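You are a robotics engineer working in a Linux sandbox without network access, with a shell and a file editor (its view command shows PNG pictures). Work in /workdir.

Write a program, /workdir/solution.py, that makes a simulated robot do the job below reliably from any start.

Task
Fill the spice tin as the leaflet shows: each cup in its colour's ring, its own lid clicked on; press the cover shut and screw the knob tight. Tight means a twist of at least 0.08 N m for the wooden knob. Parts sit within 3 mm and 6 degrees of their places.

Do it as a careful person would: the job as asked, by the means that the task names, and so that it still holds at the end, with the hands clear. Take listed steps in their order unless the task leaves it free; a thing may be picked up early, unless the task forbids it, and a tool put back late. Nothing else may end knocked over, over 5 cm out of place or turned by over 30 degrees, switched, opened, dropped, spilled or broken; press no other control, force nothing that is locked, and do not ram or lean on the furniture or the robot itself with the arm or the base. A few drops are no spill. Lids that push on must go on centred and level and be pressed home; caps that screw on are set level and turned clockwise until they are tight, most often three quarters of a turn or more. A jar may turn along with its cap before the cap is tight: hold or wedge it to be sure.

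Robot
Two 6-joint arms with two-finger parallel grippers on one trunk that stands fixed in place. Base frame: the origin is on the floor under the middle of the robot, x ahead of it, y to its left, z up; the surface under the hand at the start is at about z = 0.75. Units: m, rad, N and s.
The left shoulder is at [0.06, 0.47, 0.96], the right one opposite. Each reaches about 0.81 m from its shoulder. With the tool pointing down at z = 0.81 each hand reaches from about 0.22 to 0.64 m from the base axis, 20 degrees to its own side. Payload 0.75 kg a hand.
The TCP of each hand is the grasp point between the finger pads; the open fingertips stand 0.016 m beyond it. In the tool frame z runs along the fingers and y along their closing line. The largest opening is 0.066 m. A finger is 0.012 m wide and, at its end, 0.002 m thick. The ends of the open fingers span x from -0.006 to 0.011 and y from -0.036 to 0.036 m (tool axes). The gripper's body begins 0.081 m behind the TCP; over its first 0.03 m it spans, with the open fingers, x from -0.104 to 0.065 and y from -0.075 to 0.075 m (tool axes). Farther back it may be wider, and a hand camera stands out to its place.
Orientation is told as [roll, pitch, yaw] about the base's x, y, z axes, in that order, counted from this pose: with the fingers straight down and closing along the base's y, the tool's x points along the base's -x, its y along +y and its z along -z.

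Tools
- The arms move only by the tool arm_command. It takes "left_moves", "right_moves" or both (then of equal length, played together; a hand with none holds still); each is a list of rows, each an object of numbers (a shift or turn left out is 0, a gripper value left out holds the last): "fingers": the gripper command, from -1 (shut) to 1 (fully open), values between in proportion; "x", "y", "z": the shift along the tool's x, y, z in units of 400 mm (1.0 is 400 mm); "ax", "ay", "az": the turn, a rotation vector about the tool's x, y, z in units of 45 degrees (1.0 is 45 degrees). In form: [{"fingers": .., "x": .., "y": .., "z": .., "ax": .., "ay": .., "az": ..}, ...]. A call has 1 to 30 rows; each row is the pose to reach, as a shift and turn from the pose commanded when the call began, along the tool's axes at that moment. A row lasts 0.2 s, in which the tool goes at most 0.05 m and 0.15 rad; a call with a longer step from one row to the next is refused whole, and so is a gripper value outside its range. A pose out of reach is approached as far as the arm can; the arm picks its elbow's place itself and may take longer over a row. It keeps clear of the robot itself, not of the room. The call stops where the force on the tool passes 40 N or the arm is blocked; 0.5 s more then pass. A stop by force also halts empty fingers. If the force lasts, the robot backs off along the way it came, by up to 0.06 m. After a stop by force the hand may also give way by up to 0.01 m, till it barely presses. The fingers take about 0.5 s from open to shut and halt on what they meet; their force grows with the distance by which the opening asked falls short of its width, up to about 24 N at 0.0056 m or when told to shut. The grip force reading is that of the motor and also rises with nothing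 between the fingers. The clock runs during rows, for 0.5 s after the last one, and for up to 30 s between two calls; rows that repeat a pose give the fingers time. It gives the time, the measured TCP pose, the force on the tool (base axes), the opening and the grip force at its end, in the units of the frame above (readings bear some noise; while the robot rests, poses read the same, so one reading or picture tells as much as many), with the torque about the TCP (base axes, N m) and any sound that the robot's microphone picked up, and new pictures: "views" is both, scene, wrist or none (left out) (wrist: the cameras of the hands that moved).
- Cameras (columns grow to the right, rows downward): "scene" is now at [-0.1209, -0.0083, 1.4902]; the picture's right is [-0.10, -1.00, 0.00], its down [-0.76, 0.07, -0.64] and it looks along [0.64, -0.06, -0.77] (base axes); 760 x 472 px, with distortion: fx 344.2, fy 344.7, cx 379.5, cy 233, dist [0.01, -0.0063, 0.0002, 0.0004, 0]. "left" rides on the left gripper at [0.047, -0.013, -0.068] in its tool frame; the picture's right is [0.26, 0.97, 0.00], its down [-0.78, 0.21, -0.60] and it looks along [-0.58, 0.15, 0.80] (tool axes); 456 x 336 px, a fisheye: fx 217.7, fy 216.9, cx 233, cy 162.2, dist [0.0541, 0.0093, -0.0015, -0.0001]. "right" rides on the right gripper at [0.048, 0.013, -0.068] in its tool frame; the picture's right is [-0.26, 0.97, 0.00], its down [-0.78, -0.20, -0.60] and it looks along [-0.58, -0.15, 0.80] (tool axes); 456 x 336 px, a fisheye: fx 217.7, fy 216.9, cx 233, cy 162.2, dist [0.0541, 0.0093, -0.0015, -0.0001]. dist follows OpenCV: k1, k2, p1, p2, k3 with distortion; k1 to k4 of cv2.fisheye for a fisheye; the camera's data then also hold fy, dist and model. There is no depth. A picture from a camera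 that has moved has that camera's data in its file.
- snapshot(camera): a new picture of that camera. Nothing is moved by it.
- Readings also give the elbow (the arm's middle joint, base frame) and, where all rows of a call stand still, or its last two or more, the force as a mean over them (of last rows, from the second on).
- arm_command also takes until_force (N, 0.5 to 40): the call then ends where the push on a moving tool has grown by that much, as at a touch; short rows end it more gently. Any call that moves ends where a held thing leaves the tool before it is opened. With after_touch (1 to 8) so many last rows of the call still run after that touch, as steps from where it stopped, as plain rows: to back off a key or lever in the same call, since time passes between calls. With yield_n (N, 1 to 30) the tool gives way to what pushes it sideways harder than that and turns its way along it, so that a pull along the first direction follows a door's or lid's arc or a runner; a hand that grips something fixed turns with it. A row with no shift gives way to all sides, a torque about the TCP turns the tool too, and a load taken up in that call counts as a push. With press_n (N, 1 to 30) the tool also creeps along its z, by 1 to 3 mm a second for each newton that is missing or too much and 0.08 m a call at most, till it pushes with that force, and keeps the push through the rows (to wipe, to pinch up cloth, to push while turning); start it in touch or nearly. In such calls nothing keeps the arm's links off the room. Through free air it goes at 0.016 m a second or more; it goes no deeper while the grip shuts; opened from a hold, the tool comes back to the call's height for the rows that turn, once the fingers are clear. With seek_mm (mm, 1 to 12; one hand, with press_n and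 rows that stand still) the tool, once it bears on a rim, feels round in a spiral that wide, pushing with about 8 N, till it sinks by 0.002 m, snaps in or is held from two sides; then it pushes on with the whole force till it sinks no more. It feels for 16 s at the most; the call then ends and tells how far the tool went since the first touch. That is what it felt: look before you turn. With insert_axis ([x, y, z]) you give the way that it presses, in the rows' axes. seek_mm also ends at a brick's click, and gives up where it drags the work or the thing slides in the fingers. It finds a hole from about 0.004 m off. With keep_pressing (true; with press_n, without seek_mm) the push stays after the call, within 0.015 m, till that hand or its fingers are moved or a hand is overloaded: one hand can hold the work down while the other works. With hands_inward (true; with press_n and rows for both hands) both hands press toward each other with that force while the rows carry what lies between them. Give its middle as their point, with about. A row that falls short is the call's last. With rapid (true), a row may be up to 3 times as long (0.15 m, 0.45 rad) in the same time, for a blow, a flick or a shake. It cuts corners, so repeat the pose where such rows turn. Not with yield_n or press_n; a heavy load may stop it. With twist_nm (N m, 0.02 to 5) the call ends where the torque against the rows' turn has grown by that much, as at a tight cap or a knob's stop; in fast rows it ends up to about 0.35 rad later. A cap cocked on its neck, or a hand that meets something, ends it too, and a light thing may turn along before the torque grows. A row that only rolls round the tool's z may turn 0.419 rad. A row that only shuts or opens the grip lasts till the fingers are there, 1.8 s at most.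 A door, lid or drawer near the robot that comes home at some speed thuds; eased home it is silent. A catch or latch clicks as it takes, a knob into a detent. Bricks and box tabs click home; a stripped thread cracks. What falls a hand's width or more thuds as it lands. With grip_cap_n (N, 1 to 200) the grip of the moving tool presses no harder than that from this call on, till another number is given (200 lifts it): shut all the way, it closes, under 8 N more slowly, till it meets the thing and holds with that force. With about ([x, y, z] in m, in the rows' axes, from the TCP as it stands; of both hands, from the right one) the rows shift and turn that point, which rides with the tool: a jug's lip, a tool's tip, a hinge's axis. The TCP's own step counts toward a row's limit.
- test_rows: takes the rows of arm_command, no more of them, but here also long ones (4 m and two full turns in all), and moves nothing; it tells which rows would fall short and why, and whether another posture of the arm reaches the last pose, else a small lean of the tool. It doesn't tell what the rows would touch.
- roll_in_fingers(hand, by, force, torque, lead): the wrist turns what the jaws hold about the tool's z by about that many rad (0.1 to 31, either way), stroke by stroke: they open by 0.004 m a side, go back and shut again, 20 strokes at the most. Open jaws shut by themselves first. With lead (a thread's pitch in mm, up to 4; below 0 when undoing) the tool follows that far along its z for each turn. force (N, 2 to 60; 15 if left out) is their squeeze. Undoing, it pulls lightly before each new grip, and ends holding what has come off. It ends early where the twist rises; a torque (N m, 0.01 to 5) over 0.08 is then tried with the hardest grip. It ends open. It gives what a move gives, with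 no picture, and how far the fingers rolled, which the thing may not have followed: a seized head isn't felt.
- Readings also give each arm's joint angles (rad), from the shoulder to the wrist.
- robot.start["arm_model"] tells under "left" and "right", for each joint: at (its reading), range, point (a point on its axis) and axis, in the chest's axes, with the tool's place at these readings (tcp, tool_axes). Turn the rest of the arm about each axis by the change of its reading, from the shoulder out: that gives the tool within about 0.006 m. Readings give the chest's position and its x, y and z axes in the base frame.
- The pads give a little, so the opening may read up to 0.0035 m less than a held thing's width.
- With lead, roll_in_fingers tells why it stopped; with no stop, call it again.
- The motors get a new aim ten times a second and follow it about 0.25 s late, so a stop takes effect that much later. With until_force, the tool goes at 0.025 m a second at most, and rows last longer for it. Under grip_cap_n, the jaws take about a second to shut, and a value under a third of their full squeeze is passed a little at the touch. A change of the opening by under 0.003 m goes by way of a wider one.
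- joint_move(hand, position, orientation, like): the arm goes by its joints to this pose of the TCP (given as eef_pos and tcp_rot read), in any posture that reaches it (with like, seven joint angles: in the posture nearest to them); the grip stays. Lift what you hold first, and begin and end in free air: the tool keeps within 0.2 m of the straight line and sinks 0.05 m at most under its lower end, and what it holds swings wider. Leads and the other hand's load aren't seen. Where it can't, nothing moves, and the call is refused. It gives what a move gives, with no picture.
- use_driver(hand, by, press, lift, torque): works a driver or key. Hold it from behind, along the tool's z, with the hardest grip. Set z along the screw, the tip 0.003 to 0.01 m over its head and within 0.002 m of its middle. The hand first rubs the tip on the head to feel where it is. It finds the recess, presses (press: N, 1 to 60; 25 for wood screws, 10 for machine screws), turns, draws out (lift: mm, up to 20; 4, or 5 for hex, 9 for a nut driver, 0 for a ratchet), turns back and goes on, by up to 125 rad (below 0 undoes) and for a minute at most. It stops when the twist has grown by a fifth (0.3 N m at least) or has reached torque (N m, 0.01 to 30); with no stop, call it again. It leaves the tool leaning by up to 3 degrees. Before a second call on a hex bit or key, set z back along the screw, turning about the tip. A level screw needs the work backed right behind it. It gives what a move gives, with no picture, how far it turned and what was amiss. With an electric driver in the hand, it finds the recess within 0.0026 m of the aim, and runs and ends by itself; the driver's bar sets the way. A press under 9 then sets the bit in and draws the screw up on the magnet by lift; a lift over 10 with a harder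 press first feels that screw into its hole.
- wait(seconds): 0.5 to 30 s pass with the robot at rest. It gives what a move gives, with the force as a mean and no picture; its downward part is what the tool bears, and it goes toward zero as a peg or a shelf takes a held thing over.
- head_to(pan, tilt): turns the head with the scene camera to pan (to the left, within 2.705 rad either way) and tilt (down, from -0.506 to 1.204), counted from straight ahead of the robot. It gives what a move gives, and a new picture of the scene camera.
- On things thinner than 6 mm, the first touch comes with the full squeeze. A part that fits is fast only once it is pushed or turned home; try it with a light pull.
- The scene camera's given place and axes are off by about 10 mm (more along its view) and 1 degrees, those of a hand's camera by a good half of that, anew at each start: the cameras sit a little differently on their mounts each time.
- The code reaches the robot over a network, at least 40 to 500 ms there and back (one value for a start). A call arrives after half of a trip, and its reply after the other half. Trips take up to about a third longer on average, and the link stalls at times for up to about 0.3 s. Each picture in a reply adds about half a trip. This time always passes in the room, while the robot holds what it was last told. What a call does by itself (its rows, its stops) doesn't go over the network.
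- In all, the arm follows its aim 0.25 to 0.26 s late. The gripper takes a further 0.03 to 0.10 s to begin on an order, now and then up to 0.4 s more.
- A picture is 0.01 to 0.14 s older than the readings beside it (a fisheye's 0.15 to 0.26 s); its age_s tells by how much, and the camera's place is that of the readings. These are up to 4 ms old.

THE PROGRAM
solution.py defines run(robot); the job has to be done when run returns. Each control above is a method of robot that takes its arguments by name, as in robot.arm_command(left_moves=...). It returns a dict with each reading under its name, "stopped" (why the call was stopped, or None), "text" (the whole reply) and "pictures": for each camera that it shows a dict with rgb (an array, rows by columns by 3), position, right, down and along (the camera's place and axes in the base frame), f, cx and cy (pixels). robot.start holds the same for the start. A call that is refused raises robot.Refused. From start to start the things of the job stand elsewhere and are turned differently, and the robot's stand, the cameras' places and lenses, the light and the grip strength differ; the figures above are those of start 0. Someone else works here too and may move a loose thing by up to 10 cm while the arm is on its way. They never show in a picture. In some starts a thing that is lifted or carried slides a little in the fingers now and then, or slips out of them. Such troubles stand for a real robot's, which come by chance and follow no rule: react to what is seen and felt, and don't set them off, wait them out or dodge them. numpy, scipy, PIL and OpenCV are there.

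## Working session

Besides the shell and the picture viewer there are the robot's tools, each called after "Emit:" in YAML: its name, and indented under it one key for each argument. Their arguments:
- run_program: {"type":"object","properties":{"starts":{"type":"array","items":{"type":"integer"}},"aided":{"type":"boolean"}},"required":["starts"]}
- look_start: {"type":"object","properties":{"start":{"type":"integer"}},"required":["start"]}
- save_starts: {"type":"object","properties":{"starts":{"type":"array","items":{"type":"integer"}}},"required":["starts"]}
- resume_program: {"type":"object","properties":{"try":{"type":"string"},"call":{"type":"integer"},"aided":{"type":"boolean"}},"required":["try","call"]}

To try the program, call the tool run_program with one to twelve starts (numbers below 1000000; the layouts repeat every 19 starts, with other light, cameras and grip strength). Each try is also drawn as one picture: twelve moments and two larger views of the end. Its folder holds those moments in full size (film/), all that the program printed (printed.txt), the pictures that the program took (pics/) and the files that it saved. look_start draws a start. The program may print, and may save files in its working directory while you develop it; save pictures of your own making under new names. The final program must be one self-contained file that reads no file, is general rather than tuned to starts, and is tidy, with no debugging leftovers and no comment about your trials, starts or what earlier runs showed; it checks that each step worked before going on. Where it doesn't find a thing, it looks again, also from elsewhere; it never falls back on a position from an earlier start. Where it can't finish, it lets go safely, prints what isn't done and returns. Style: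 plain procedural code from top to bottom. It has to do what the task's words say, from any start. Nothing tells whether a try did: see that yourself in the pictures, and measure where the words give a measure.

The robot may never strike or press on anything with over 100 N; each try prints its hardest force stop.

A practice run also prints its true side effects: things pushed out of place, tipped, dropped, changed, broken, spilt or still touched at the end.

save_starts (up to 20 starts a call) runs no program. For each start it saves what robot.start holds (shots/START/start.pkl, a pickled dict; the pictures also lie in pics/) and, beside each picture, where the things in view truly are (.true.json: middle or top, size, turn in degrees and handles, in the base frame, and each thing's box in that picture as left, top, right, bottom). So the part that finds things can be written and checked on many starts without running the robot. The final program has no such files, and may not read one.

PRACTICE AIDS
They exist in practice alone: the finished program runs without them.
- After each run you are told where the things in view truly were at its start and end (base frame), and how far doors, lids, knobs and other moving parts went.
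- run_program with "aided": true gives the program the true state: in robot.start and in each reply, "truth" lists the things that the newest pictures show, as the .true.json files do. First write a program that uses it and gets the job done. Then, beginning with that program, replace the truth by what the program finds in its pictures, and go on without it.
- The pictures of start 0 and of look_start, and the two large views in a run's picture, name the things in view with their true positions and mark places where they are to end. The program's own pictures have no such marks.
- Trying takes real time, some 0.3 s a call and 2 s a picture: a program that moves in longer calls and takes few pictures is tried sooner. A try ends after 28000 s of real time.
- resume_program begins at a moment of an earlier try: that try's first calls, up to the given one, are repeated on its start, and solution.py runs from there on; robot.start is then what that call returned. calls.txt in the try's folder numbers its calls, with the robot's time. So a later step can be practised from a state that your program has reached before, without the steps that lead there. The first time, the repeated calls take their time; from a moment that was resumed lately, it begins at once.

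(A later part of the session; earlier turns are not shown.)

View /workdir/pics/a.png

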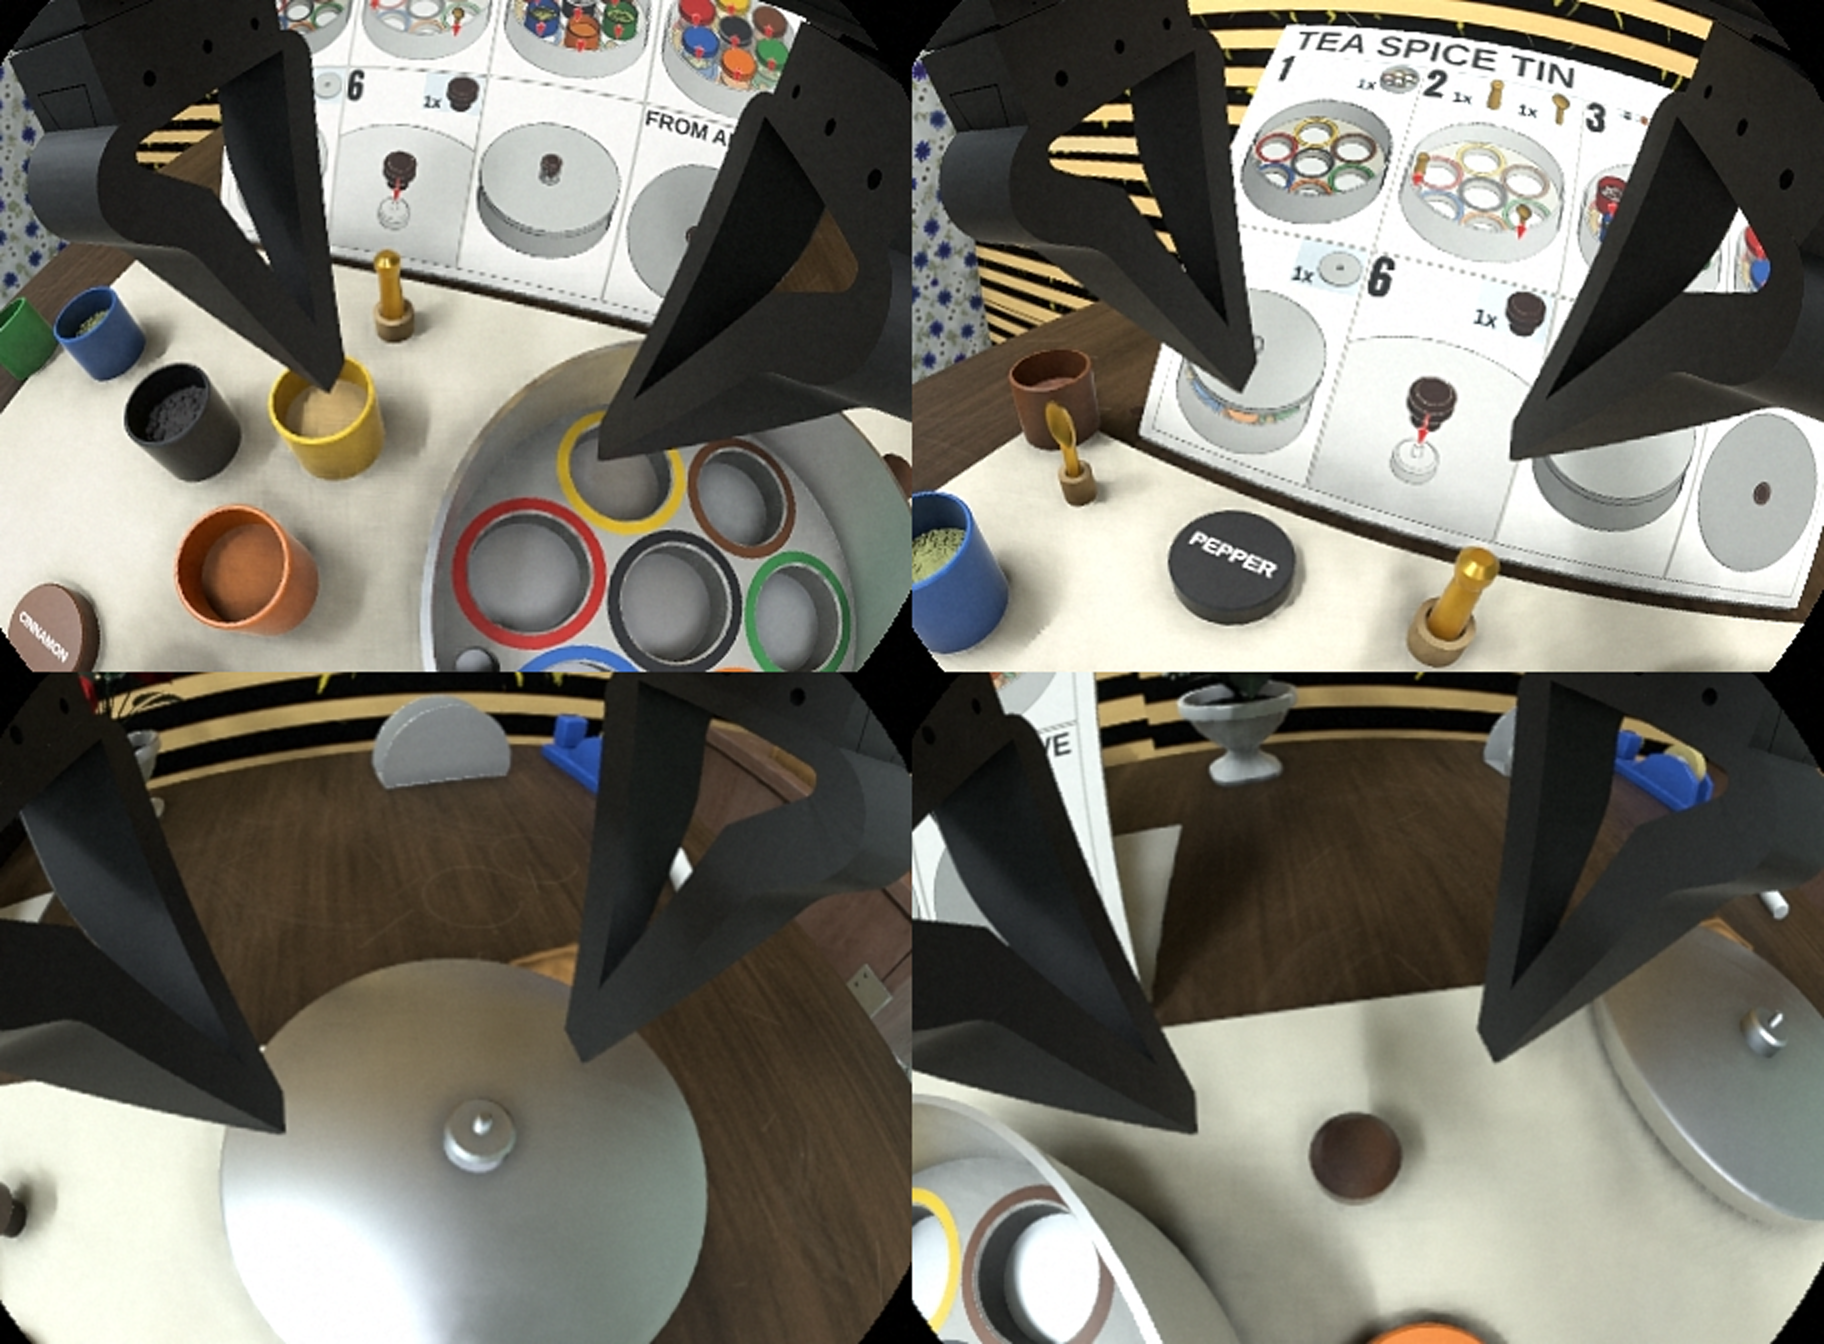

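View /workdir/pics/b.png

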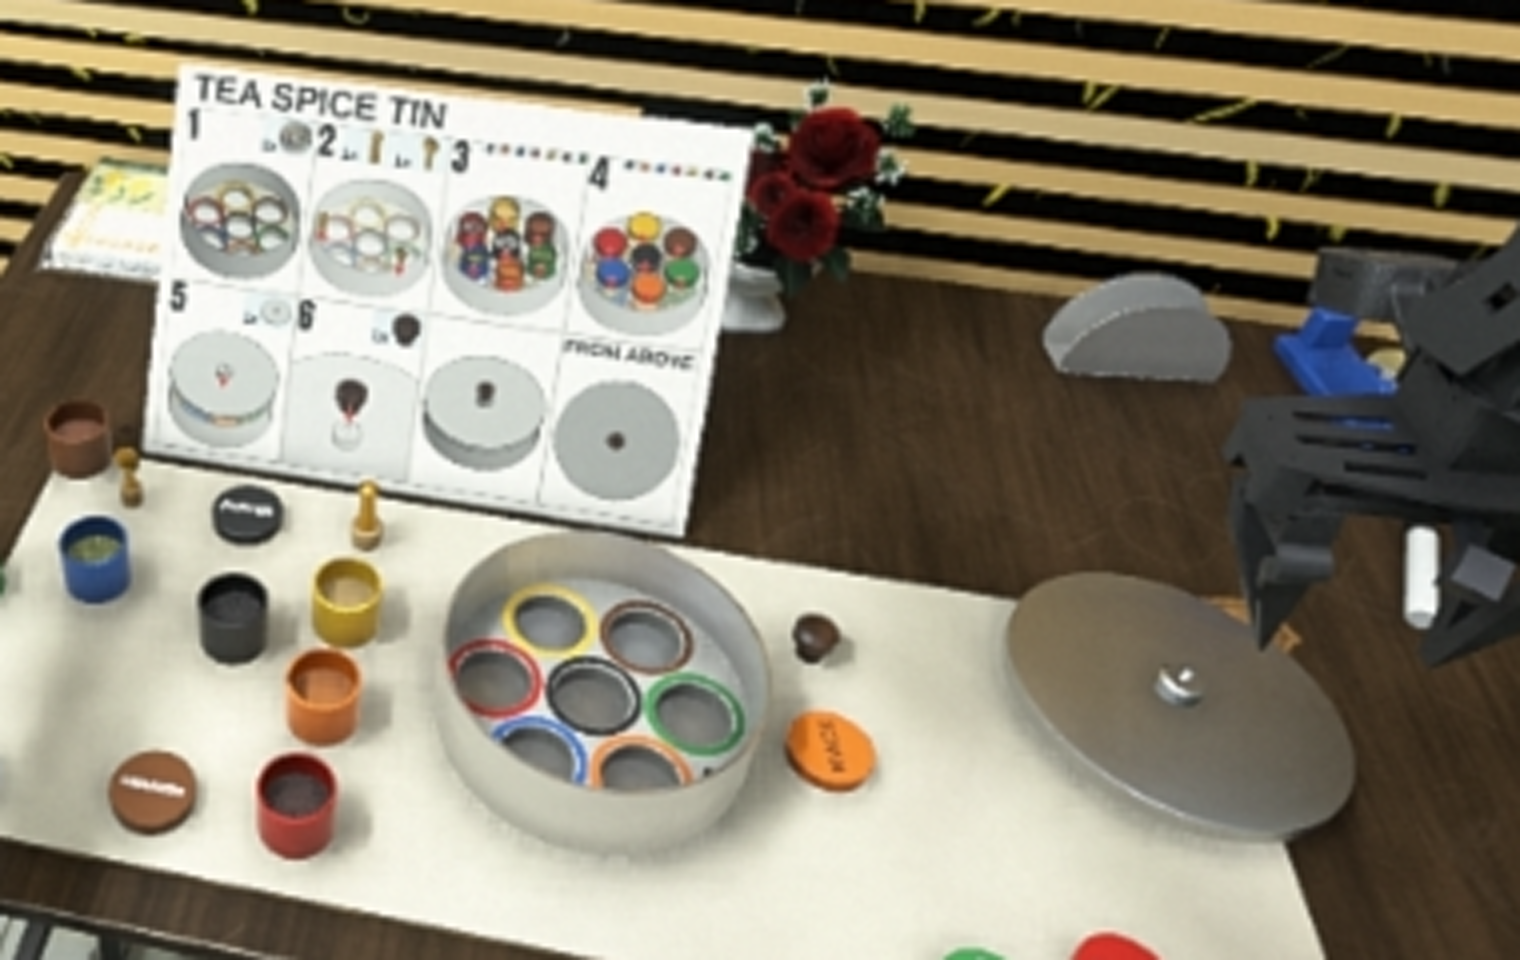

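```bash
cd /workdir; cat > dev/k1.py <<'E'
import pickle, numpy as np
from scipy.spatial.transform import Rotation as Rot
np.set_printoptions(precision=4,suppress=True,linewidth=160)
R0 = np.diag([-1., 1., -1.])
def rot_of(rpy): return Rot.from_euler('xyz', rpy).as_matrix() @ R0
def fkm(m,q):
    R=np.eye(3); t=np.zeros(3); pts=[];axs=[]
    for i in range(7):
        a=np.array(m['axis'][i]); p=np.array(m['point'][i])
        pts.append(R@p+t); axs.append(R@a)
        if np.linalg.norm(a)<.5: continue
        Ri=Rot.from_rotvec(a/np.linalg.norm(a)*(q[i]-m['at'][i])).as_matrix()
        t=R@(p-Ri@p)+t; R=R@Ri
    return R@np.array(m['tcp'])+t, R@np.array(m['tool_axes']).T, np.array(pts), np.array(axs)
for st in (0,5):
  s=pickle.load(open(f'shots/{st}/start.pkl','rb'))
  for h in ('left','right'):
    m=s['arm_model'][h]
    p,R,pts,axs=fkm(m,np.zeros(7))
    print(h,p,'\n',R,'\n',np.hstack([pts,axs]))
L=pickle.load(open('runs/002_start0/log.pkl','rb'))
for tag,r,c in L[::3]:
    for h in ('left','right'):
        p,R,_,_=fkm(L[0][1]['arm_model'][h],r[h+'_joint angles'])
        print(h,(p+[0,0,.96]-r[h+'_eef_pos'])*1000,np.degrees(Rot.from_matrix(R@rot_of(r[h+'_tcp_rot']).T).as_rotvec()))
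E
python3 dev/k1.py
```

```text
left [0.1195 0.4701 0.7998] 
 [[ 1.      0.0008 -0.0007]
 [-0.0009  1.     -0.    ]
 [ 0.0007  0.0001  1.    ]] 
 [[ 0.06    0.47   -0.048   0.      0.     -1.    ]
 [ 0.06    0.47    0.     -0.      1.      0.    ]
 [ 0.06    0.47    0.      0.      0.      0.    ]
 [ 0.1195  0.47    0.3    -0.      1.     -0.    ]
 [ 0.1196  0.47    0.5     0.      0.0001 -1.    ]
 [ 0.1195  0.47    0.6001 -0.      1.      0.0001]
 [ 0.1195  0.47    0.7049 -0.0001  0.     -1.    ]]
right [ 0.1195 -0.47    0.7997] 
 [[ 1.     -0.0007 -0.0008]
 [ 0.0007  1.     -0.    ]
 [ 0.0008 -0.      1.    ]] 
 [[ 0.06   -0.47   -0.0481  0.      0.      1.    ]
 [ 0.06   -0.47    0.      0.      1.      0.    ]
 [ 0.06   -0.47    0.      0.      0.      0.    ]
 [ 0.1195 -0.47    0.3     0.      1.     -0.    ]
 [ 0.1195 -0.47    0.4999 -0.0001 -0.      1.    ]
 [ 0.1195 -0.47    0.5999  0.0001  0.9999  0.    ]
 [ 0.1195 -0.47    0.7047 -0.     -0.      1.    ]]
left [0.1194 0.47   0.7998] 
 [[ 1.      0.0009 -0.0011]
 [-0.0009  1.      0.0001]
 [ 0.001  -0.0001  1.    ]] 
 [[ 0.06    0.47   -0.048   0.      0.     -1.    ]
 [ 0.06    0.47   -0.      0.0001  1.      0.    ]
 [ 0.06    0.47    0.      0.      0.      0.    ]
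 [ 0.1195  0.47    0.3     0.0001  1.      0.    ]
 [ 0.1196  0.47    0.5     0.0001 -0.     -1.    ]
 [ 0.1195  0.47    0.6     0.0001  1.     -0.    ]
 [ 0.1195  0.47    0.7047  0.0003 -0.0001 -1.    ]]
right [ 0.1193 -0.4699  0.7998] 
 [[ 1.     -0.001  -0.0009]
 [ 0.0009  1.      0.    ]
 [ 0.0009  0.      1.    ]] 
 [[ 0.06   -0.47   -0.0481  0.      0.      1.    ]
 [ 0.06   -0.47    0.     -0.0001  1.      0.    ]
 [ 0.06   -0.47    0.      0.      0.      0.    ]
 [ 0.1195 -0.4699  0.3    -0.0001  1.      0.    ]
 [ 0.1195 -0.47    0.5    -0.0001 -0.      1.    ]
 [ 0.1195 -0.4701  0.6    -0.0002  1.     -0.    ]
 [ 0.1195 -0.47    0.7048 -0.0001  0.      1.    ]]
left [ 0.2025 -0.3073  0.5297] [-0.1148  0.0513  0.0059]
right [ 0.1692 -0.3938 -0.2158] [-0.0506 -0.0723  0.0569]
left [ 0.0962  0.3852 -0.2617] [0.0502 0.1081 0.0741]
right [ 0.2831 -0.2184  0.099 ] [ 0.0797 -0.0111 -0.0706]
left [0.2726 0.173  0.2275] [ 0.0281 -0.0404  0.1085]
right [ 0.1162 -0.2309  0.0324] [ 0.0577 -0.0727 -0.0707]
left [0.4324 0.3309 0.011 ] [ 0.0059 -0.0353  0.0424]
right [-0.1494 -0.2613  0.0629] [ 0.0588 -0.0731  0.0439]
left [-0.1011 -0.0811  0.5709] [ 0.0404 -0.0336 -0.0199]
right [ 0.0506 -0.2613 -0.0371] [-0.0556  0.0417  0.0448]
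left [-0.2313 -0.6789  0.197 ] [-0.0291 -0.0629 -0.075 ]
right [ 0.069  -0.1946  0.1761] [-0.034  -0.0114  0.0448]
```

```bash
cd /workdir; cat > dev/kin.py <<'E'
import numpy as np, cv2, pickle, json
from scipy.spatial.transform import Rotation as Rot
np.set_printoptions(precision=4, suppress=True, linewidth=170)
R0 = np.diag([-1., 1., -1.])
SHOULDER = {'left': np.array([0.06, 0.47, 0.96]), 'right': np.array([0.06, -0.47, 0.96])}
UP = np.array([0., 0., 1.])
def rot_of(rpy): return Rot.from_euler('xyz', rpy).as_matrix() @ R0
def rpy_of(R): return Rot.from_matrix(R @ R0).as_euler('xyz')
def rz(a): c, s = np.cos(a), np.sin(a); return np.array([[c, -s, 0], [s, c, 0], [0, 0, 1.]])
def ry(a): c, s = np.cos(a), np.sin(a); return np.array([[c, 0, s], [0, 1., 0], [-s, 0, c]])
def rx(a): c, s = np.cos(a), np.sin(a); return np.array([[1., 0, 0], [0, c, -s], [0, s, c]])
def expm(v): return Rot.from_rotvec(v).as_matrix()
def logm(R): return Rot.from_matrix(R).as_rotvec()
def tool_rot(yaw, lean=0.): return rz(yaw) @ ry(-lean) @ R0
def fk(h, q):
    A = rz(q[0]); B = A @ ry(q[1]); C = A @ ry(q[1] + q[2])
    R = C @ rz(q[3]) @ ry(q[4]) @ rz(q[5])
    return SHOULDER[h] + B @ [0.05955, 0, 0.3] + 0.3 * C[:, 2] + 0.2 * R[:, 2], R
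def ik(h, p, R):
    w = p - 0.2 * R[:, 2] - SHOULDER[h]
    l1, l2, o = np.hypot(0.05955, 0.3), 0.3, np.arctan2(0.05955, 0.3)
    c = (w @ w - l1 * l1 - l2 * l2) / (2 * l1 * l2)
    if abs(c) > 1: return None
    e = np.arccos(c); a = np.arctan2(w[1], w[0])
    b = np.arctan2(np.hypot(w[0], w[1]), w[2]) - np.arctan2(l2 * np.sin(e), l1 + l2 * np.cos(e)) - o
    M = (rz(a) @ ry(b + e + o)).T @ R
    return np.array([a, b, e + o, np.arctan2(M[1, 2], M[0, 2]), np.arccos(np.clip(M[2, 2], -1, 1)), np.arctan2(M[2, 1], -M[2, 0])])
E
cat > dev/lib0.py <<'E'
CMD = {}
LAST = {}
LOG = []
def note(r, tag=''):
    LAST.clear(); LAST.update(r)
    LOG.append((tag, {k: v for k, v in r.items()}, {h: (CMD[h][0].copy(), CMD[h][1].copy()) for h in CMD}))
    return r
def meas(h): return np.array(LAST[h + '_eef_pos']), rot_of(LAST[h + '_tcp_rot'])
def init(robot):
    note(robot.start, 'start')
    for h in ('left', 'right'): CMD[h] = meas(h)
def row(h, p, R, f=None):
    p0, Rc = CMD[h]
    d = Rc.T @ (p - p0) / 0.4
    a = Rot.from_matrix(Rc.T @ R).as_rotvec() / (np.pi / 4)
    r = dict(x=float(d[0]), y=float(d[1]), z=float(d[2]), ax=float(a[0]), ay=float(a[1]), az=float(a[2]))
    if f is not None: r['fingers'] = float(f)
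    return r
def move(robot, h, p, R=None, f=None, step=0.04, hold=1, tag='', **kw):
    p = np.array(p, float); p0, Rc = CMD[h]
    if R is None: R = Rc
    q = ik(h, p, R)
    if q is None or q[2] < 0.35:
        print('skip', p); return None
    rv = Rot.from_matrix(Rc.T @ R).as_rotvec()
    n = int(max(1, np.ceil(np.linalg.norm(p - p0) / step), np.ceil(np.linalg.norm(rv) / 0.14)))
    rows = [row(h, p0 + (p - p0) * t, Rc @ Rot.from_rotvec(rv * t).as_matrix(), f) for t in np.arange(1, n + 1) / n]
    rows += [rows[-1]] * hold
    r = robot.arm_command(**{h + '_moves': rows}, **kw)
    CMD[h] = (p, R)
    note(r, tag)
    pm, Rm = meas(h)
    print(tag, h, 'cmd', p.round(4), 'err mm', ((pm - p) * 1000).round(1), 'dq mrad', ((ik(h,pm,Rm)-q)*1000).round(1), 'F', r[h + '_contact_force'], 'gap', r[h + '_finger_gap'], r['stopped'], 'SHORT' if 'out of reach' in r['text'] else '')
    return r
def dump(): pickle.dump(LOG, open('log.pkl', 'wb'))
E
cat > dev/e2.py <<'E'
def run(robot):
    init(robot)
    rng=np.random.default_rng(1)
    T=np.array([0.45,-0.06,0.79])
    move(robot,'left',[0.30,0.45,1.05],rot_of([0,0,0]))
    for h,other in (('right','left'),('left','right')):
        a=np.arctan2(*(T-SHOULDER[h])[1::-1])
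        n=0
        while n<(22 if h=='right' else 16):
            yaw=a+rng.uniform(-1.1,1.1)
            lean=rng.uniform(0,0.55) if n%2 else 0
            R=tool_rot(yaw,lean)
            p=T+[rng.uniform(-.06,.06),rng.uniform(-.06,.06),rng.uniform(0.11,0.2)]
            if lean>0.3: p[2]+=0.02
            p[:2]-=(p[2]-0.79)*np.tan(lean)*np.array([np.cos(yaw),np.sin(yaw)])
            q=ik(h,p,R)
            if q is None or q[2]<0.5: continue
            pc,Rc=CMD[h]
            if any((lambda z: z is None or z[2]<0.33)(ik(h,pc+(p-pc)*t,Rc@expm(logm(Rc.T@R)*t))) for t in np.linspace(0,1,9)): continue
            move(robot,h,p,R,views='wrist',tag='tin',hold=2); n+=1
        s=1 if h=='left' else -1
        move(robot,h,[0.35,s*0.2,1.02],rot_of([0,0,0]))
        move(robot,h,[0.30,s*0.45,1.05],rot_of([0,0,0]))
    note(robot.head_to(pan=0.0,tilt=0.9),'head')
    # small steps
    h='right'
    R=tool_rot(0.6,0.2)
    p=np.array([0.42,-0.15,0.93])
    move(robot,h,p,R)
    for ax in range(3):
        for d in [2,4,6,8,12,16,12,8,6,4,2,0,-2,-4,-8,-12,-8,-4,0]:
            e=np.zeros(3); e[ax]=d/1000
            move(robot,h,p+e,R,tag='step',hold=0)
    for f in (0.5,0,-0.5,-1,1):
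        move(robot,h,[0.35,-0.3,0.83],tool_rot(0,0),f=f,tag='fing',hold=3,views='wrist')
    dump()
E
cat dev/kin.py dev/lib0.py dev/e2.py > solution.py
```

```text
(no output)
```

Emit:
run_program:
  starts: [0]

```text
start 0: the program ran to its end; ended at 201 s after 107 calls; force stops 0; side effects: none; picture: runs/003_start0/film.png
truly, at the start (base frame, m): green spice cup middle [0.462, 0.377, 0.776], turned -63.0 degrees; brown spice cup middle [0.604, 0.342, 0.779], turned -73.0 degrees; yellow spice cup middle [0.49, 0.11, 0.779], turned -90.0 degrees; red spice cup middle [0.33, 0.11, 0.779], turned -90.0 degrees; blue spice cup middle [0.49, 0.29, 0.779], turned -90.0 degrees; orange spice cup middle [0.41, 0.11, 0.779], turned -90.0 degrees; black spice cup middle [0.46, 0.182, 0.779], turned 34.0 degrees; brass spice spoon middle [0.57, 0.29, 0.786], turned -90.0 degrees; brass pestle middle [0.57, 0.11, 0.787], turned -90.0 degrees; green cup lid middle [0.304, -0.283, 0.764], turned -176.0 degrees; brown cup lid middle [0.33, 0.2, 0.764], turned -90.0 degrees; yellow cup lid middle [0.325, -0.49, 0.762], turned -28.0 degrees; red cup lid middle [0.33, -0.36, 0.764], turned -90.0 degrees; blue cup lid middle [0.314, 0.325, 0.764], turned -169.0 degrees; orange cup lid middle [0.451, -0.211, 0.764], turned 9.0 degrees; black cup lid middle [0.57, 0.2, 0.764], turned -90.0 degrees
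truly, at the end (base frame, m): green spice cup middle [0.462, 0.377, 0.776], turned -63.0 degrees; brown spice cup middle [0.604, 0.342, 0.779], turned -73.0 degrees; yellow spice cup middle [0.49, 0.11, 0.779], turned -90.0 degrees; red spice cup middle [0.33, 0.11, 0.779], turned -90.0 degrees; blue spice cup middle [0.49, 0.29, 0.779], turned -90.0 degrees; orange spice cup middle [0.41, 0.11, 0.779], turned -90.0 degrees; black spice cup middle [0.46, 0.182, 0.779], turned 34.0 degrees; brass spice spoon middle [0.57, 0.29, 0.786], turned -90.0 degrees; brass pestle middle [0.57, 0.11, 0.787], turned -90.0 degrees; green cup lid middle [0.304, -0.283, 0.764], turned -176.0 degrees; brown cup lid middle [0.33, 0.2, 0.764], turned -90.0 degrees; yellow cup lid middle [0.325, -0.49, 0.762], turned -28.0 degrees; red cup lid middle [0.33, -0.36, 0.764], turned -90.0 degrees; blue cup lid middle [0.314, 0.325, 0.764], turned -169.0 degrees; orange cup lid middle [0.451, -0.211, 0.764], turned 9.0 degrees; black cup lid middle [0.57, 0.2, 0.764], turned -90.0 degrees
 3.1 -5.2] F [-3.0, -3.3, -2.3] gap 0.066 None 
step right cmd [ 0.42  -0.15   0.942] err mm [ 1.  -0.7 -1.5] dq mrad [-4.5  8.  -8.5  5.5  9.8 -5. ] F [0.0, 0.0, -0.9] gap 0.066 None 
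step right cmd [ 0.42  -0.15   0.938] err mm [2.5 0.6 2.8] dq mrad [ -4.9   3.5 -15.    6.5   9.7  -7.2] F [1.6, 1.7, 2.0] gap 0.066 None 
step right cmd [ 0.42  -0.15   0.936] err mm [2.2 0.4 3.3] dq mrad [ -4.7   1.8 -14.2   6.5  10.5  -7.1] F [2.6, 2.3, 1.2] gap 0.066 None 
step right cmd [ 0.42  -0.15   0.934] err mm [2.  0.1 2.9] dq mrad [-4.8 -0.7 -8.4  6.   4.4 -6.9] F [2.5, 1.7, 1.2] gap 0.066 None 
step right cmd [ 0.42  -0.15   0.932] err mm [2.5 0.6 4.5] dq mrad [ -5.   -2.  -11.7   6.8   5.8  -7.6] F [0.4, -1.1, 3.2] gap 0.066 None 
step right cmd [ 0.42 -0.15  0.93] err mm [2.6 0.8 5.3] dq mrad [ -4.8  -2.2 -14.1   6.8   8.4  -7.5] F [0.8, 0.3, 2.7] gap 0.066 None 
step right cmd [ 0.42  -0.15   0.928] err mm [2.1 0.6 4.8] dq mrad [ -4.4  -3.4 -10.6   6.7   6.1  -7. ] F [1.3, -0.2, 3.7] gap 0.066 None 
step right cmd [ 0.42  -0.15   0.926] err mm [2.6 0.8 4.2] dq mrad [ -4.8  -1.2 -11.8   6.8   5.2  -7.5] F [1.0, -0.1, 3.0] gap 0.066 None 
step right cmd [ 0.42  -0.15   0.922] err mm [1.7 0.2 4.8] dq mrad [-4.4 -5.4 -7.5  6.8  5.  -7.2] F [0.9, 0.1, 2.2] gap 0.066 None 
step right cmd [ 0.42  -0.15   0.918] err mm [2.  0.8 4.1] dq mrad [-3.5 -3.3 -8.2  5.5  2.8 -6.6] F [-0.2, -0.3, 2.5] gap 0.066 None 
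step right cmd [ 0.42  -0.15   0.922] err mm [ 0.7 -0.3 -0.4] dq mrad [-3.9  1.6 -1.2  6.8 -0.2 -7.3] F [-0.3, -1.6, 0.3] gap 0.066 None 
step right cmd [ 0.42  -0.15   0.926] err mm [-1.  -1.9 -4.9] dq mrad [-3.8  6.3  5.7  6.3  0.3 -6.6] F [-3.0, -2.4, -2.3] gap 0.066 None 
step right cmd [ 0.42 -0.15  0.93] err mm [-1.7 -2.6 -7.5] dq mrad [-3.9 10.   8.1  6.2  1.2 -6.4] F [-2.3, -2.2, -3.0] gap 0.066 None 
fing right cmd [ 0.35 -0.3   0.83] err mm [-0.8  4.2 -0.9] dq mrad [ 8.   5.6 -4.6  9.4 -1.4 -8.6] F [5.5, 3.3, -2.9] gap 0.05 None 
fing right cmd [ 0.35 -0.3   0.83] err mm [-1.7  3.5 -0.7] dq mrad [ 8.1  5.5 -5.3  8.1  5.7 -4.5] F [1.7, 1.6, -2.8] gap 0.033 None 
fing right cmd [ 0.35 -0.3   0.83] err mm [-0.8  4.  -0.7] dq mrad [ 7.7  5.6 -5.5  8.9  0.8 -5.5] F [4.5, 2.6, -3.7] gap 0.017 None 
fing right cmd [ 0.35 -0.3   0.83] err mm [-1.6  3.3 -0.6] dq mrad [ 6.1  5.1 -5.2 11.2  5.8 -5.7] F [1.3, 0.5, -2.7] gap 0.0 None 
fing right cmd [ 0.35 -0.3   0.83] err mm [-2.   3.1 -0.4] dq mrad [ 5.9  3.9 -4.3 11.9  7.  -6.4] F [2.0, 1.8, -2.0] gap 0.066 None
```

```bash
cd /workdir; ls runs; cut -c1-170 runs/003*/printed.txt | sed -n '1,14p;45,104p'
```

```text
002_start0
003_start0
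 left cmd [0.3  0.45 1.05] err mm [ 2.6 -1.  -2.2] dq mrad [ 10.4  14.4  -4.2 -16.6  -2.4  11. ] F [5.7, -1.2, 2.7] gap 0.066 None 
tin right cmd [ 0.3933 -0.0296  0.9484] err mm [ 2.3 -0.7  1.2] dq mrad [ -2.7   9.6 -21.5  -4.   15.    3.6] F [-8.8, -11.4, -3.3] gap 0.066 None 
tin right cmd [ 0.3668 -0.0933  0.9321] err mm [ 2.2 -0.3 -5.3] dq mrad [ -4.4  18.1 -12.5   4.2  10.4  -6. ] F [4.8, 7.3, -0.8] gap 0.066 None 
tin right cmd [ 0.4144 -0.0885  0.9675] err mm [-1.3 -0.9  0.7] dq mrad [ 2.6 -6.1  8.4 -4.9 -1.1  6.9] F [-9.0, -9.3, -1.6] gap 0.066 None 
tin right cmd [ 0.4623 -0.02    0.9652] err mm [-0.1 -1.1 -0.1] dq mrad [-2.1  4.2 -8.8  3.6 11.6 -9.5] F [-4.9, -6.9, 0.1] gap 0.066 None 
tin right cmd [ 0.4232 -0.1007  0.9873] err mm [ 1.6  3.2 -8.7] dq mrad [  1.6  29.2 -21.7   1.5   6.7   1.8] F [10.2, 11.1, 1.2] gap 0.066 None 
tin right cmd [ 0.4538 -0.0674  0.9056] err mm [-1.2  1.1  0.5] dq mrad [  4.1   9.4 -19.4  -3.4  18.5   6.9] F [-11.0, -10.7, -1.8] gap 0.066 None 
tin right cmd [ 0.4863 -0.097   0.9073] err mm [-1.1  2.3  0.2] dq mrad [  3.   12.7 -24.6   3.8  17.7  -8. ] F [-8.9, -7.4, -1.7] gap 0.066 None 
tin right cmd [ 0.4969 -0.1426  0.9447] err mm [-1.7  2.2 -9.4] dq mrad [ 3.6 20.9 -5.2  3.9  5.3  6.9] F [6.0, 4.3, -0.8] gap 0.066 None 
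tin right cmd [ 0.4158 -0.0433  0.9725] err mm [ 1.  -0.1 -1.1] dq mrad [ -1.1  10.3 -15.8  -1.    9.6  -2.8] F [-9.0, -12.1, -4.7] gap 0.066 None 
tin right cmd [ 0.4244 -0.0842  0.9391] err mm [ -1.   2. -10.] dq mrad [ 3.3 23.4 -7.3  2.1  3.1 -0. ] F [6.8, 7.2, -0.3] gap 0.066 None 
tin right cmd [ 0.3975 -0.0209  0.9148] err mm [ 0.5 -0.2  0.2] dq mrad [ -1.7   7.7 -15.1   2.3  12.7 -12.5] F [-8.9, -12.0, -1.7] gap 0.066 None 
tin right cmd [ 0.4509 -0.1117  0.9357] err mm [-0.3  1.9 -9.9] dq mrad [ 1.3 21.6 -4.8  4.6 -2.2 -7.9] F [8.8, 8.8, 0.8] gap 0.066 None 
tin right cmd [ 0.4215 -0.0695  0.9095] err mm [ 2.1 -2.7  0.9] dq mrad [-5.1 -1.7  0.1 -3.1  3.3 -2.5] F [-7.5, -8.8, -1.1] gap 0.066 None 
step right cmd [ 0.422 -0.15   0.93 ] err mm [-1.7 -0.3 -0.9] dq mrad [ 1.4 -1.5  4.9  1.5  0.4  5.6] F [-5.8, -5.6, -1.4] gap 0.066 None 
step right cmd [ 0.424 -0.15   0.93 ] err mm [-2.8  0.1 -0.3] dq mrad [ 2.9 -4.   6.8  3.2  0.9  2.3] F [-6.2, -4.3, -1.6] gap 0.066 None 
step right cmd [ 0.426 -0.15   0.93 ] err mm [-2.6  0.5 -0.3] dq mrad [ 3.2 -2.7  4.8  3.1  1.6  2.7] F [-5.5, -4.6, -1.2] gap 0.066 None 
step right cmd [ 0.428 -0.15   0.93 ] err mm [-3.   0.4 -0.8] dq mrad [ 3.7 -3.4  7.6  2.9 -0.5  3.2] F [-7.0, -4.2, -1.7] gap 0.066 None 
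step right cmd [ 0.432 -0.15   0.93 ] err mm [-3.5  0.6 -0.7] dq mrad [ 4.7 -4.3  8.7  2.7 -0.7  4.4] F [-6.7, -4.9, 0.1] gap 0.066 None 
step right cmd [ 0.436 -0.15   0.93 ] err mm [-3.5  0.7 -0.8] dq mrad [ 4.8 -4.1  8.7  2.6 -0.9  4.5] F [-6.2, -5.8, -0.7] gap 0.066 None 
step right cmd [ 0.432 -0.15   0.93 ] err mm [ 1.1  0.9 -0.7] dq mrad [-1.8  5.6 -6.5  4.9  1.4 -3.2] F [2.9, 3.2, 1.9] gap 0.066 None 
step right cmd [ 0.428 -0.15   0.93 ] err mm [ 2.6 -0.4 -4.3] dq mrad [ -5.9  16.8 -13.1   5.1   7.8  -7.2] F [6.7, 4.5, -1.0] gap 0.066 None 
step right cmd [ 0.426 -0.15   0.93 ] err mm [ 1.3 -0.8 -6.8] dq mrad [-5.9 18.3 -7.2  8.1  5.1 -8.5] F [8.2, 6.4, -0.6] gap 0.066 None 
step right cmd [ 0.424 -0.15   0.93 ] err mm [ 1.4 -0.7 -6.7] dq mrad [-5.8 17.4 -5.8  7.8  2.6 -8.3] F [7.6, 5.1, -0.1] gap 0.066 None 
step right cmd [ 0.422 -0.15   0.93 ] err mm [ 1.9 -1.1 -7.6] dq mrad [-7.2 18.7 -4.7  8.2  0.  -9.8] F [7.9, 6.4, -0.8] gap 0.066 None 
step right cmd [ 0.42 -0.15  0.93] err mm [ 2.1 -1.1 -7.6] dq mrad [-6.8 20.5 -7.6  6.2  3.5 -8.5] F [8.2, 5.3, -0.4] gap 0.066 None 
step right cmd [ 0.418 -0.15   0.93 ] err mm [ 2.3 -0.2 -6.7] dq mrad [ -5.6  20.7 -10.8   5.7   4.5  -7.1] F [6.9, 6.3, -1.1] gap 0.066 None 
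step right cmd [ 0.416 -0.15   0.93 ] err mm [ 1.7 -1.  -6.9] dq mrad [-6.2 19.  -7.5  6.2  4.9 -7.9] F [8.2, 6.1, -0.4] gap 0.066 None 
step right cmd [ 0.412 -0.15   0.93 ] err mm [ 2.  -0.5 -6.4] dq mrad [-5.7 19.  -8.9  5.9  4.2 -7.4] F [7.5, 6.6, 0.1] gap 0.066 None 
step right cmd [ 0.408 -0.15   0.93 ] err mm [ 2.2 -0.7 -5.7] dq mrad [-6.6 18.2 -9.9  6.5  6.  -9.5] F [7.1, 5.5, -0.7] gap 0.066 None 
step right cmd [ 0.412 -0.15   0.93 ] err mm [-2.  -0.9 -5.7] dq mrad [-0.4  9.3  3.5  5.4  3.6 -2.8] F [-1.5, -1.2, -2.6] gap 0.066 None 
step right cmd [ 0.416 -0.15   0.93 ] err mm [-2.5  0.8 -0.8] dq mrad [4.  0.  1.9 2.2 3.8 3.8] F [-5.2, -4.5, -0.9] gap 0.066 None 
step right cmd [ 0.42 -0.15  0.93] err mm [-2.8 -0.2  0.2] dq mrad [ 2.9 -5.1  6.6  2.1  2.2  2.8] F [-6.0, -4.0, -1.2] gap 0.066 None 
step right cmd [ 0.42  -0.148  0.93 ] err mm [-1.7 -1.3  0.1] dq mrad [-0.6 -4.7  6.5  2.9  1.9 -1. ] F [-6.4, -4.7, -0.3] gap 0.066 None 
step right cmd [ 0.42  -0.146  0.93 ] err mm [-0.3 -2.1  0.4] dq mrad [-4.1 -3.5  3.5  3.7  3.5 -4.8] F [-4.9, -5.6, -0.6] gap 0.066 None 
step right cmd [ 0.42  -0.144  0.93 ] err mm [ 0.3 -3.2  0.8] dq mrad [-6.8 -4.9  4.3  4.3  4.  -7.8] F [-5.1, -5.3, -1.3] gap 0.066 None 
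step right cmd [ 0.42  -0.142  0.93 ] err mm [-0.3 -2.6  0.3] dq mrad [-5.7 -4.7  5.8  6.3  2.1 -7.7] F [-4.2, -5.9, -0.6] gap 0.066 None 
step right cmd [ 0.42  -0.138  0.93 ] err mm [-0.4 -2.9  0.5] dq mrad [-6.2 -5.3  6.   6.8  3.4 -9.3] F [-5.4, -6.3, -0.3] gap 0.066 None 
step right cmd [ 0.42  -0.134  0.93 ] err mm [-0.4 -2.7  0.9] dq mrad [-5.7 -5.3  4.6  6.5  4.8 -7.8] F [-5.5, -5.8, -1.0] gap 0.066 None 
step right cmd [ 0.42  -0.138  0.93 ] err mm [0.1 1.8 1.1] dq mrad [ 1.4  3.4 -9.3  3.1  6.5  0.7] F [2.4, 2.4, 1.7] gap 0.066 None 
step right cmd [ 0.42  -0.142  0.93 ] err mm [-0.9  3.9 -2.5] dq mrad [  6.5  12.4 -11.6   1.7   5.    6.5] F [3.7, 4.5, 0.5] gap 0.066 None 
step right cmd [ 0.42  -0.144  0.93 ] err mm [-0.7  3.1 -4.6] dq mrad [  4.5  16.8 -11.9   3.4   6.8   2.8] F [5.1, 6.0, -1.1] gap 0.066 None 
step right cmd [ 0.42  -0.146  0.93 ] err mm [-0.5  3.3 -6.2] dq mrad [  5.3  20.7 -12.7   1.3   5.9   4.8] F [6.7, 7.1, -1.4] gap 0.066 None 
step right cmd [ 0.42  -0.148  0.93 ] err mm [-0.9  2.5 -6.8] dq mrad [ 4.7 19.3 -8.4  1.1  4.1  6.4] F [6.1, 7.7, -0.7] gap 0.066 None 
step right cmd [ 0.42 -0.15  0.93] err mm [-0.9  2.1 -6.8] dq mrad [ 4.1 18.4 -6.9  1.1  3.5  5.7] F [6.7, 6.9, -0.8] gap 0.066 None 
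step right cmd [ 0.42  -0.152  0.93 ] err mm [-0.6  2.4 -7.8] dq mrad [ 4.1 21.5 -8.2  1.2  2.7  5.8] F [6.3, 6.6, 0.1] gap 0.066 None 
step right cmd [ 0.42  -0.154  0.93 ] err mm [-0.3  2.7 -7.8] dq mrad [ 3.3 22.6 -9.9  3.6  3.   3.7] F [5.6, 7.2, -1.3] gap 0.066 None 
step right cmd [ 0.42  -0.158  0.93 ] err mm [-0.7  2.4 -7.1] dq mrad [ 3.6 19.7 -7.5  3.3  2.5  4.1] F [7.1, 6.9, -0.3] gap 0.066 None 
step right cmd [ 0.42  -0.162  0.93 ] err mm [-0.4  2.3 -7.1] dq mrad [ 3.  20.2 -8.   3.3  2.6  3.5] F [6.4, 7.2, -0.5] gap 0.066 None 
step right cmd [ 0.42  -0.158  0.93 ] err mm [-0.9 -2.2 -7.2] dq mrad [-4.2 11.5  5.3  5.5  0.7 -5.6] F [-0.1, -0.3, -2.2] gap 0.066 None 
step right cmd [ 0.42  -0.154  0.93 ] err mm [-0.2 -3.7 -3.5] dq mrad [ -7.7   2.3   7.2   6.    1.9 -11.3] F [-3.9, -3.8, -2.3] gap 0.066 None 
step right cmd [ 0.42 -0.15  0.93] err mm [-0.2 -3.7 -0.3] dq mrad [-7.4 -5.9  9.7  5.5 -0.5 -8.9] F [-5.1, -6.8, -1.1] gap 0.066 None 
step right cmd [ 0.42  -0.15   0.932] err mm [-0.3 -3.3 -1.5] dq mrad [-6.7 -2.9  9.   5.6 -0.7 -8.2] F [-5.7, -5.2, -1.3] gap 0.066 None 
step right cmd [ 0.42  -0.15   0.934] err mm [ 0.  -2.8 -1.3] dq mrad [-6.4 -0.2  3.8  5.9  3.7 -8.1] F [-4.0, -4.7, -1.3] gap 0.066 None 
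step right cmd [ 0.42  -0.15   0.936] err mm [ 0.  -2.6 -2.6] dq mrad [-6.2  2.7  3.6  6.1  3.  -7.9] F [-4.7, -4.5, -1.3] gap 0.066 None 
step right cmd [ 0.42  -0.15   0.938] err mm [-0.3 -2.6 -3.5] dq mrad [-6.3  3.3  5.6  7.3  1.2 -8.4] F [-3.7, -5.6, -2.0] gap 0.066 None 
step right cmd [ 0.42  -0.15   0.942] err mm [-0.2 -2.1 -4.6] dq mrad [-5.8  7.4  2.7  7.7  3.  -8. ] F [-3.2, -3.6, -2.7] gap 0.066 None 
step right cmd [ 0.42  -0.15   0.946] err mm [ 0.  -2.  -6.3] dq mrad [-5.1 11.6  1.8  5.5  3.1 -5.2] F [-3.0, -3.3, -2.3] gap 0.066 None 
step right cmd [ 0.42  -0.15   0.942] err mm [ 1.  -0.7 -1.5] dq mrad [-4.5  8.  -8.5  5.5  9.8 -5. ] F [0.0, 0.0, -0.9] gap 0.066 None 
step right cmd [ 0.42  -0.15   0.938] err mm [2.5 0.6 2.8] dq mrad [ -4.9   3.5 -15.    6.5   9.7  -7.2] F [1.6, 1.7, 2.0] gap 0.066 None 
step right cmd [ 0.42  -0.15   0.936] err mm [2.2 0.4 3.3] dq mrad [ -4.7   1.8 -14.2   6.5  10.5  -7.1] F [2.6, 2.3, 1.2] gap 0.066 None 
step right cmd [ 0.42  -0.15   0.934] err mm [2.  0.1 2.9] dq mrad [-4.8 -0.7 -8.4  6.   4.4 -6.9] F [2.5, 1.7, 1.2] gap 0.066 None 
step right cmd [ 0.42  -0.15   0.932] err mm [2.5 0.6 4.5] dq mrad [ -5.   -2.  -11.7   6.8   5.8  -7.6] F [0.4, -1.1, 3.2] gap 0.066 None 
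step right cmd [ 0.42 -0.15  0.93] err mm [2.6 0.8 5.3] dq mrad [ -4.8  -2.2 -14.1   6.8   8.4  -7.5] F [0.8, 0.3, 2.7] gap 0.066 None 
step right cmd [ 0.42  -0.15   0.928] err mm [2.1 0.6 4.8] dq mrad [ -4.4  -3.4 -10.6   6.7   6.1  -7. ] F [1.3, -0.2, 3.7] gap 0.066 None 
step right cmd [ 0.42  -0.15   0.926] err mm [2.6 0.8 4.2] dq mrad [ -4.8  -1.2 -11.8   6.8   5.2  -7.5] F [1.0, -0.1, 3.0] gap 0.066 None 
step right cmd [ 0.42  -0.15   0.922] err mm [1.7 0.2 4.8] dq mrad [-4.4 -5.4 -7.5  6.8  5.  -7.2] F [0.9, 0.1, 2.2] gap 0.066 None 
step right cmd [ 0.42  -0.15   0.918] err mm [2.  0.8 4.1] dq mrad [-3.5 -3.3 -8.2  5.5  2.8 -6.6] F [-0.2, -0.3, 2.5] gap 0.066 None 
step right cmd [ 0.42  -0.15   0.922] err mm [ 0.7 -0.3 -0.4] dq mrad [-3.9  1.6 -1.2  6.8 -0.2 -7.3] F [-0.3, -1.6, 0.3] gap 0.066 None 
step right cmd [ 0.42  -0.15   0.926] err mm [-1.  -1.9 -4.9] dq mrad [-3.8  6.3  5.7  6.3  0.3 -6.6] F [-3.0, -2.4, -2.3] gap 0.066 None 
step right cmd [ 0.42 -0.15  0.93] err mm [-1.7 -2.6 -7.5] dq mrad [-3.9 10.   8.1  6.2  1.2 -6.4] F [-2.3, -2.2, -3.0] gap 0.066 None 
fing right cmd [ 0.35 -0.3   0.83] err mm [-0.8  4.2 -0.9] dq mrad [ 8.   5.6 -4.6  9.4 -1.4 -8.6] F [5.5, 3.3, -2.9] gap 0.05 None 
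fing right cmd [ 0.35 -0.3   0.83] err mm [-1.7  3.5 -0.7] dq mrad [ 8.1  5.5 -5.3  8.1  5.7 -4.5] F [1.7, 1.6, -2.8] gap 0.033 None 
fing right cmd [ 0.35 -0.3   0.83] err mm [-0.8  4.  -0.7] dq mrad [ 7.7  5.6 -5.5  8.9  0.8 -5.5] F [4.5, 2.6, -3.7] gap 0.017 None 
```

```bash
cd /workdir; cat > dev/view.py <<'E'
import cv2, numpy as np
def sheet(ims, cols=2, z=2.0, out='pics/a.png', rot=False):
    ims=[cv2.rotate(i,cv2.ROTATE_180) if rot else i for i in ims]
    H=max(i.shape[0] for i in ims); W=max(i.shape[1] for i in ims)
    ims=[cv2.copyMakeBorder(i,0,H-i.shape[0],0,W-i.shape[1],cv2.BORDER_CONSTANT) for i in ims]
    while len(ims)%cols: ims.append(ims[0]*0)
    im=np.vstack([np.hstack(ims[i:i+cols]) for i in range(0,len(ims),cols)])
    if z!=1: im=cv2.resize(im,None,fx=z,fy=z,interpolation=cv2.INTER_CUBIC if z>1 else cv2.INTER_AREA)
    cv2.imwrite('/workdir/'+out,np.ascontiguousarray(im[:,:,::-1]))
E
python3 -c "
import sys,pickle; sys.path.insert(0,'dev')
from view import *
L=pickle.load(open('runs/003_start0/log.pkl','rb'))
P=[list(r['pictures'].values())[0]['rgb'] for t,r,c in L if t=='tin']
sheet([P[i] for i in (5,6,10,12,23,27)],3,1.3,rot=True)
"
```

```text
(no output)
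```

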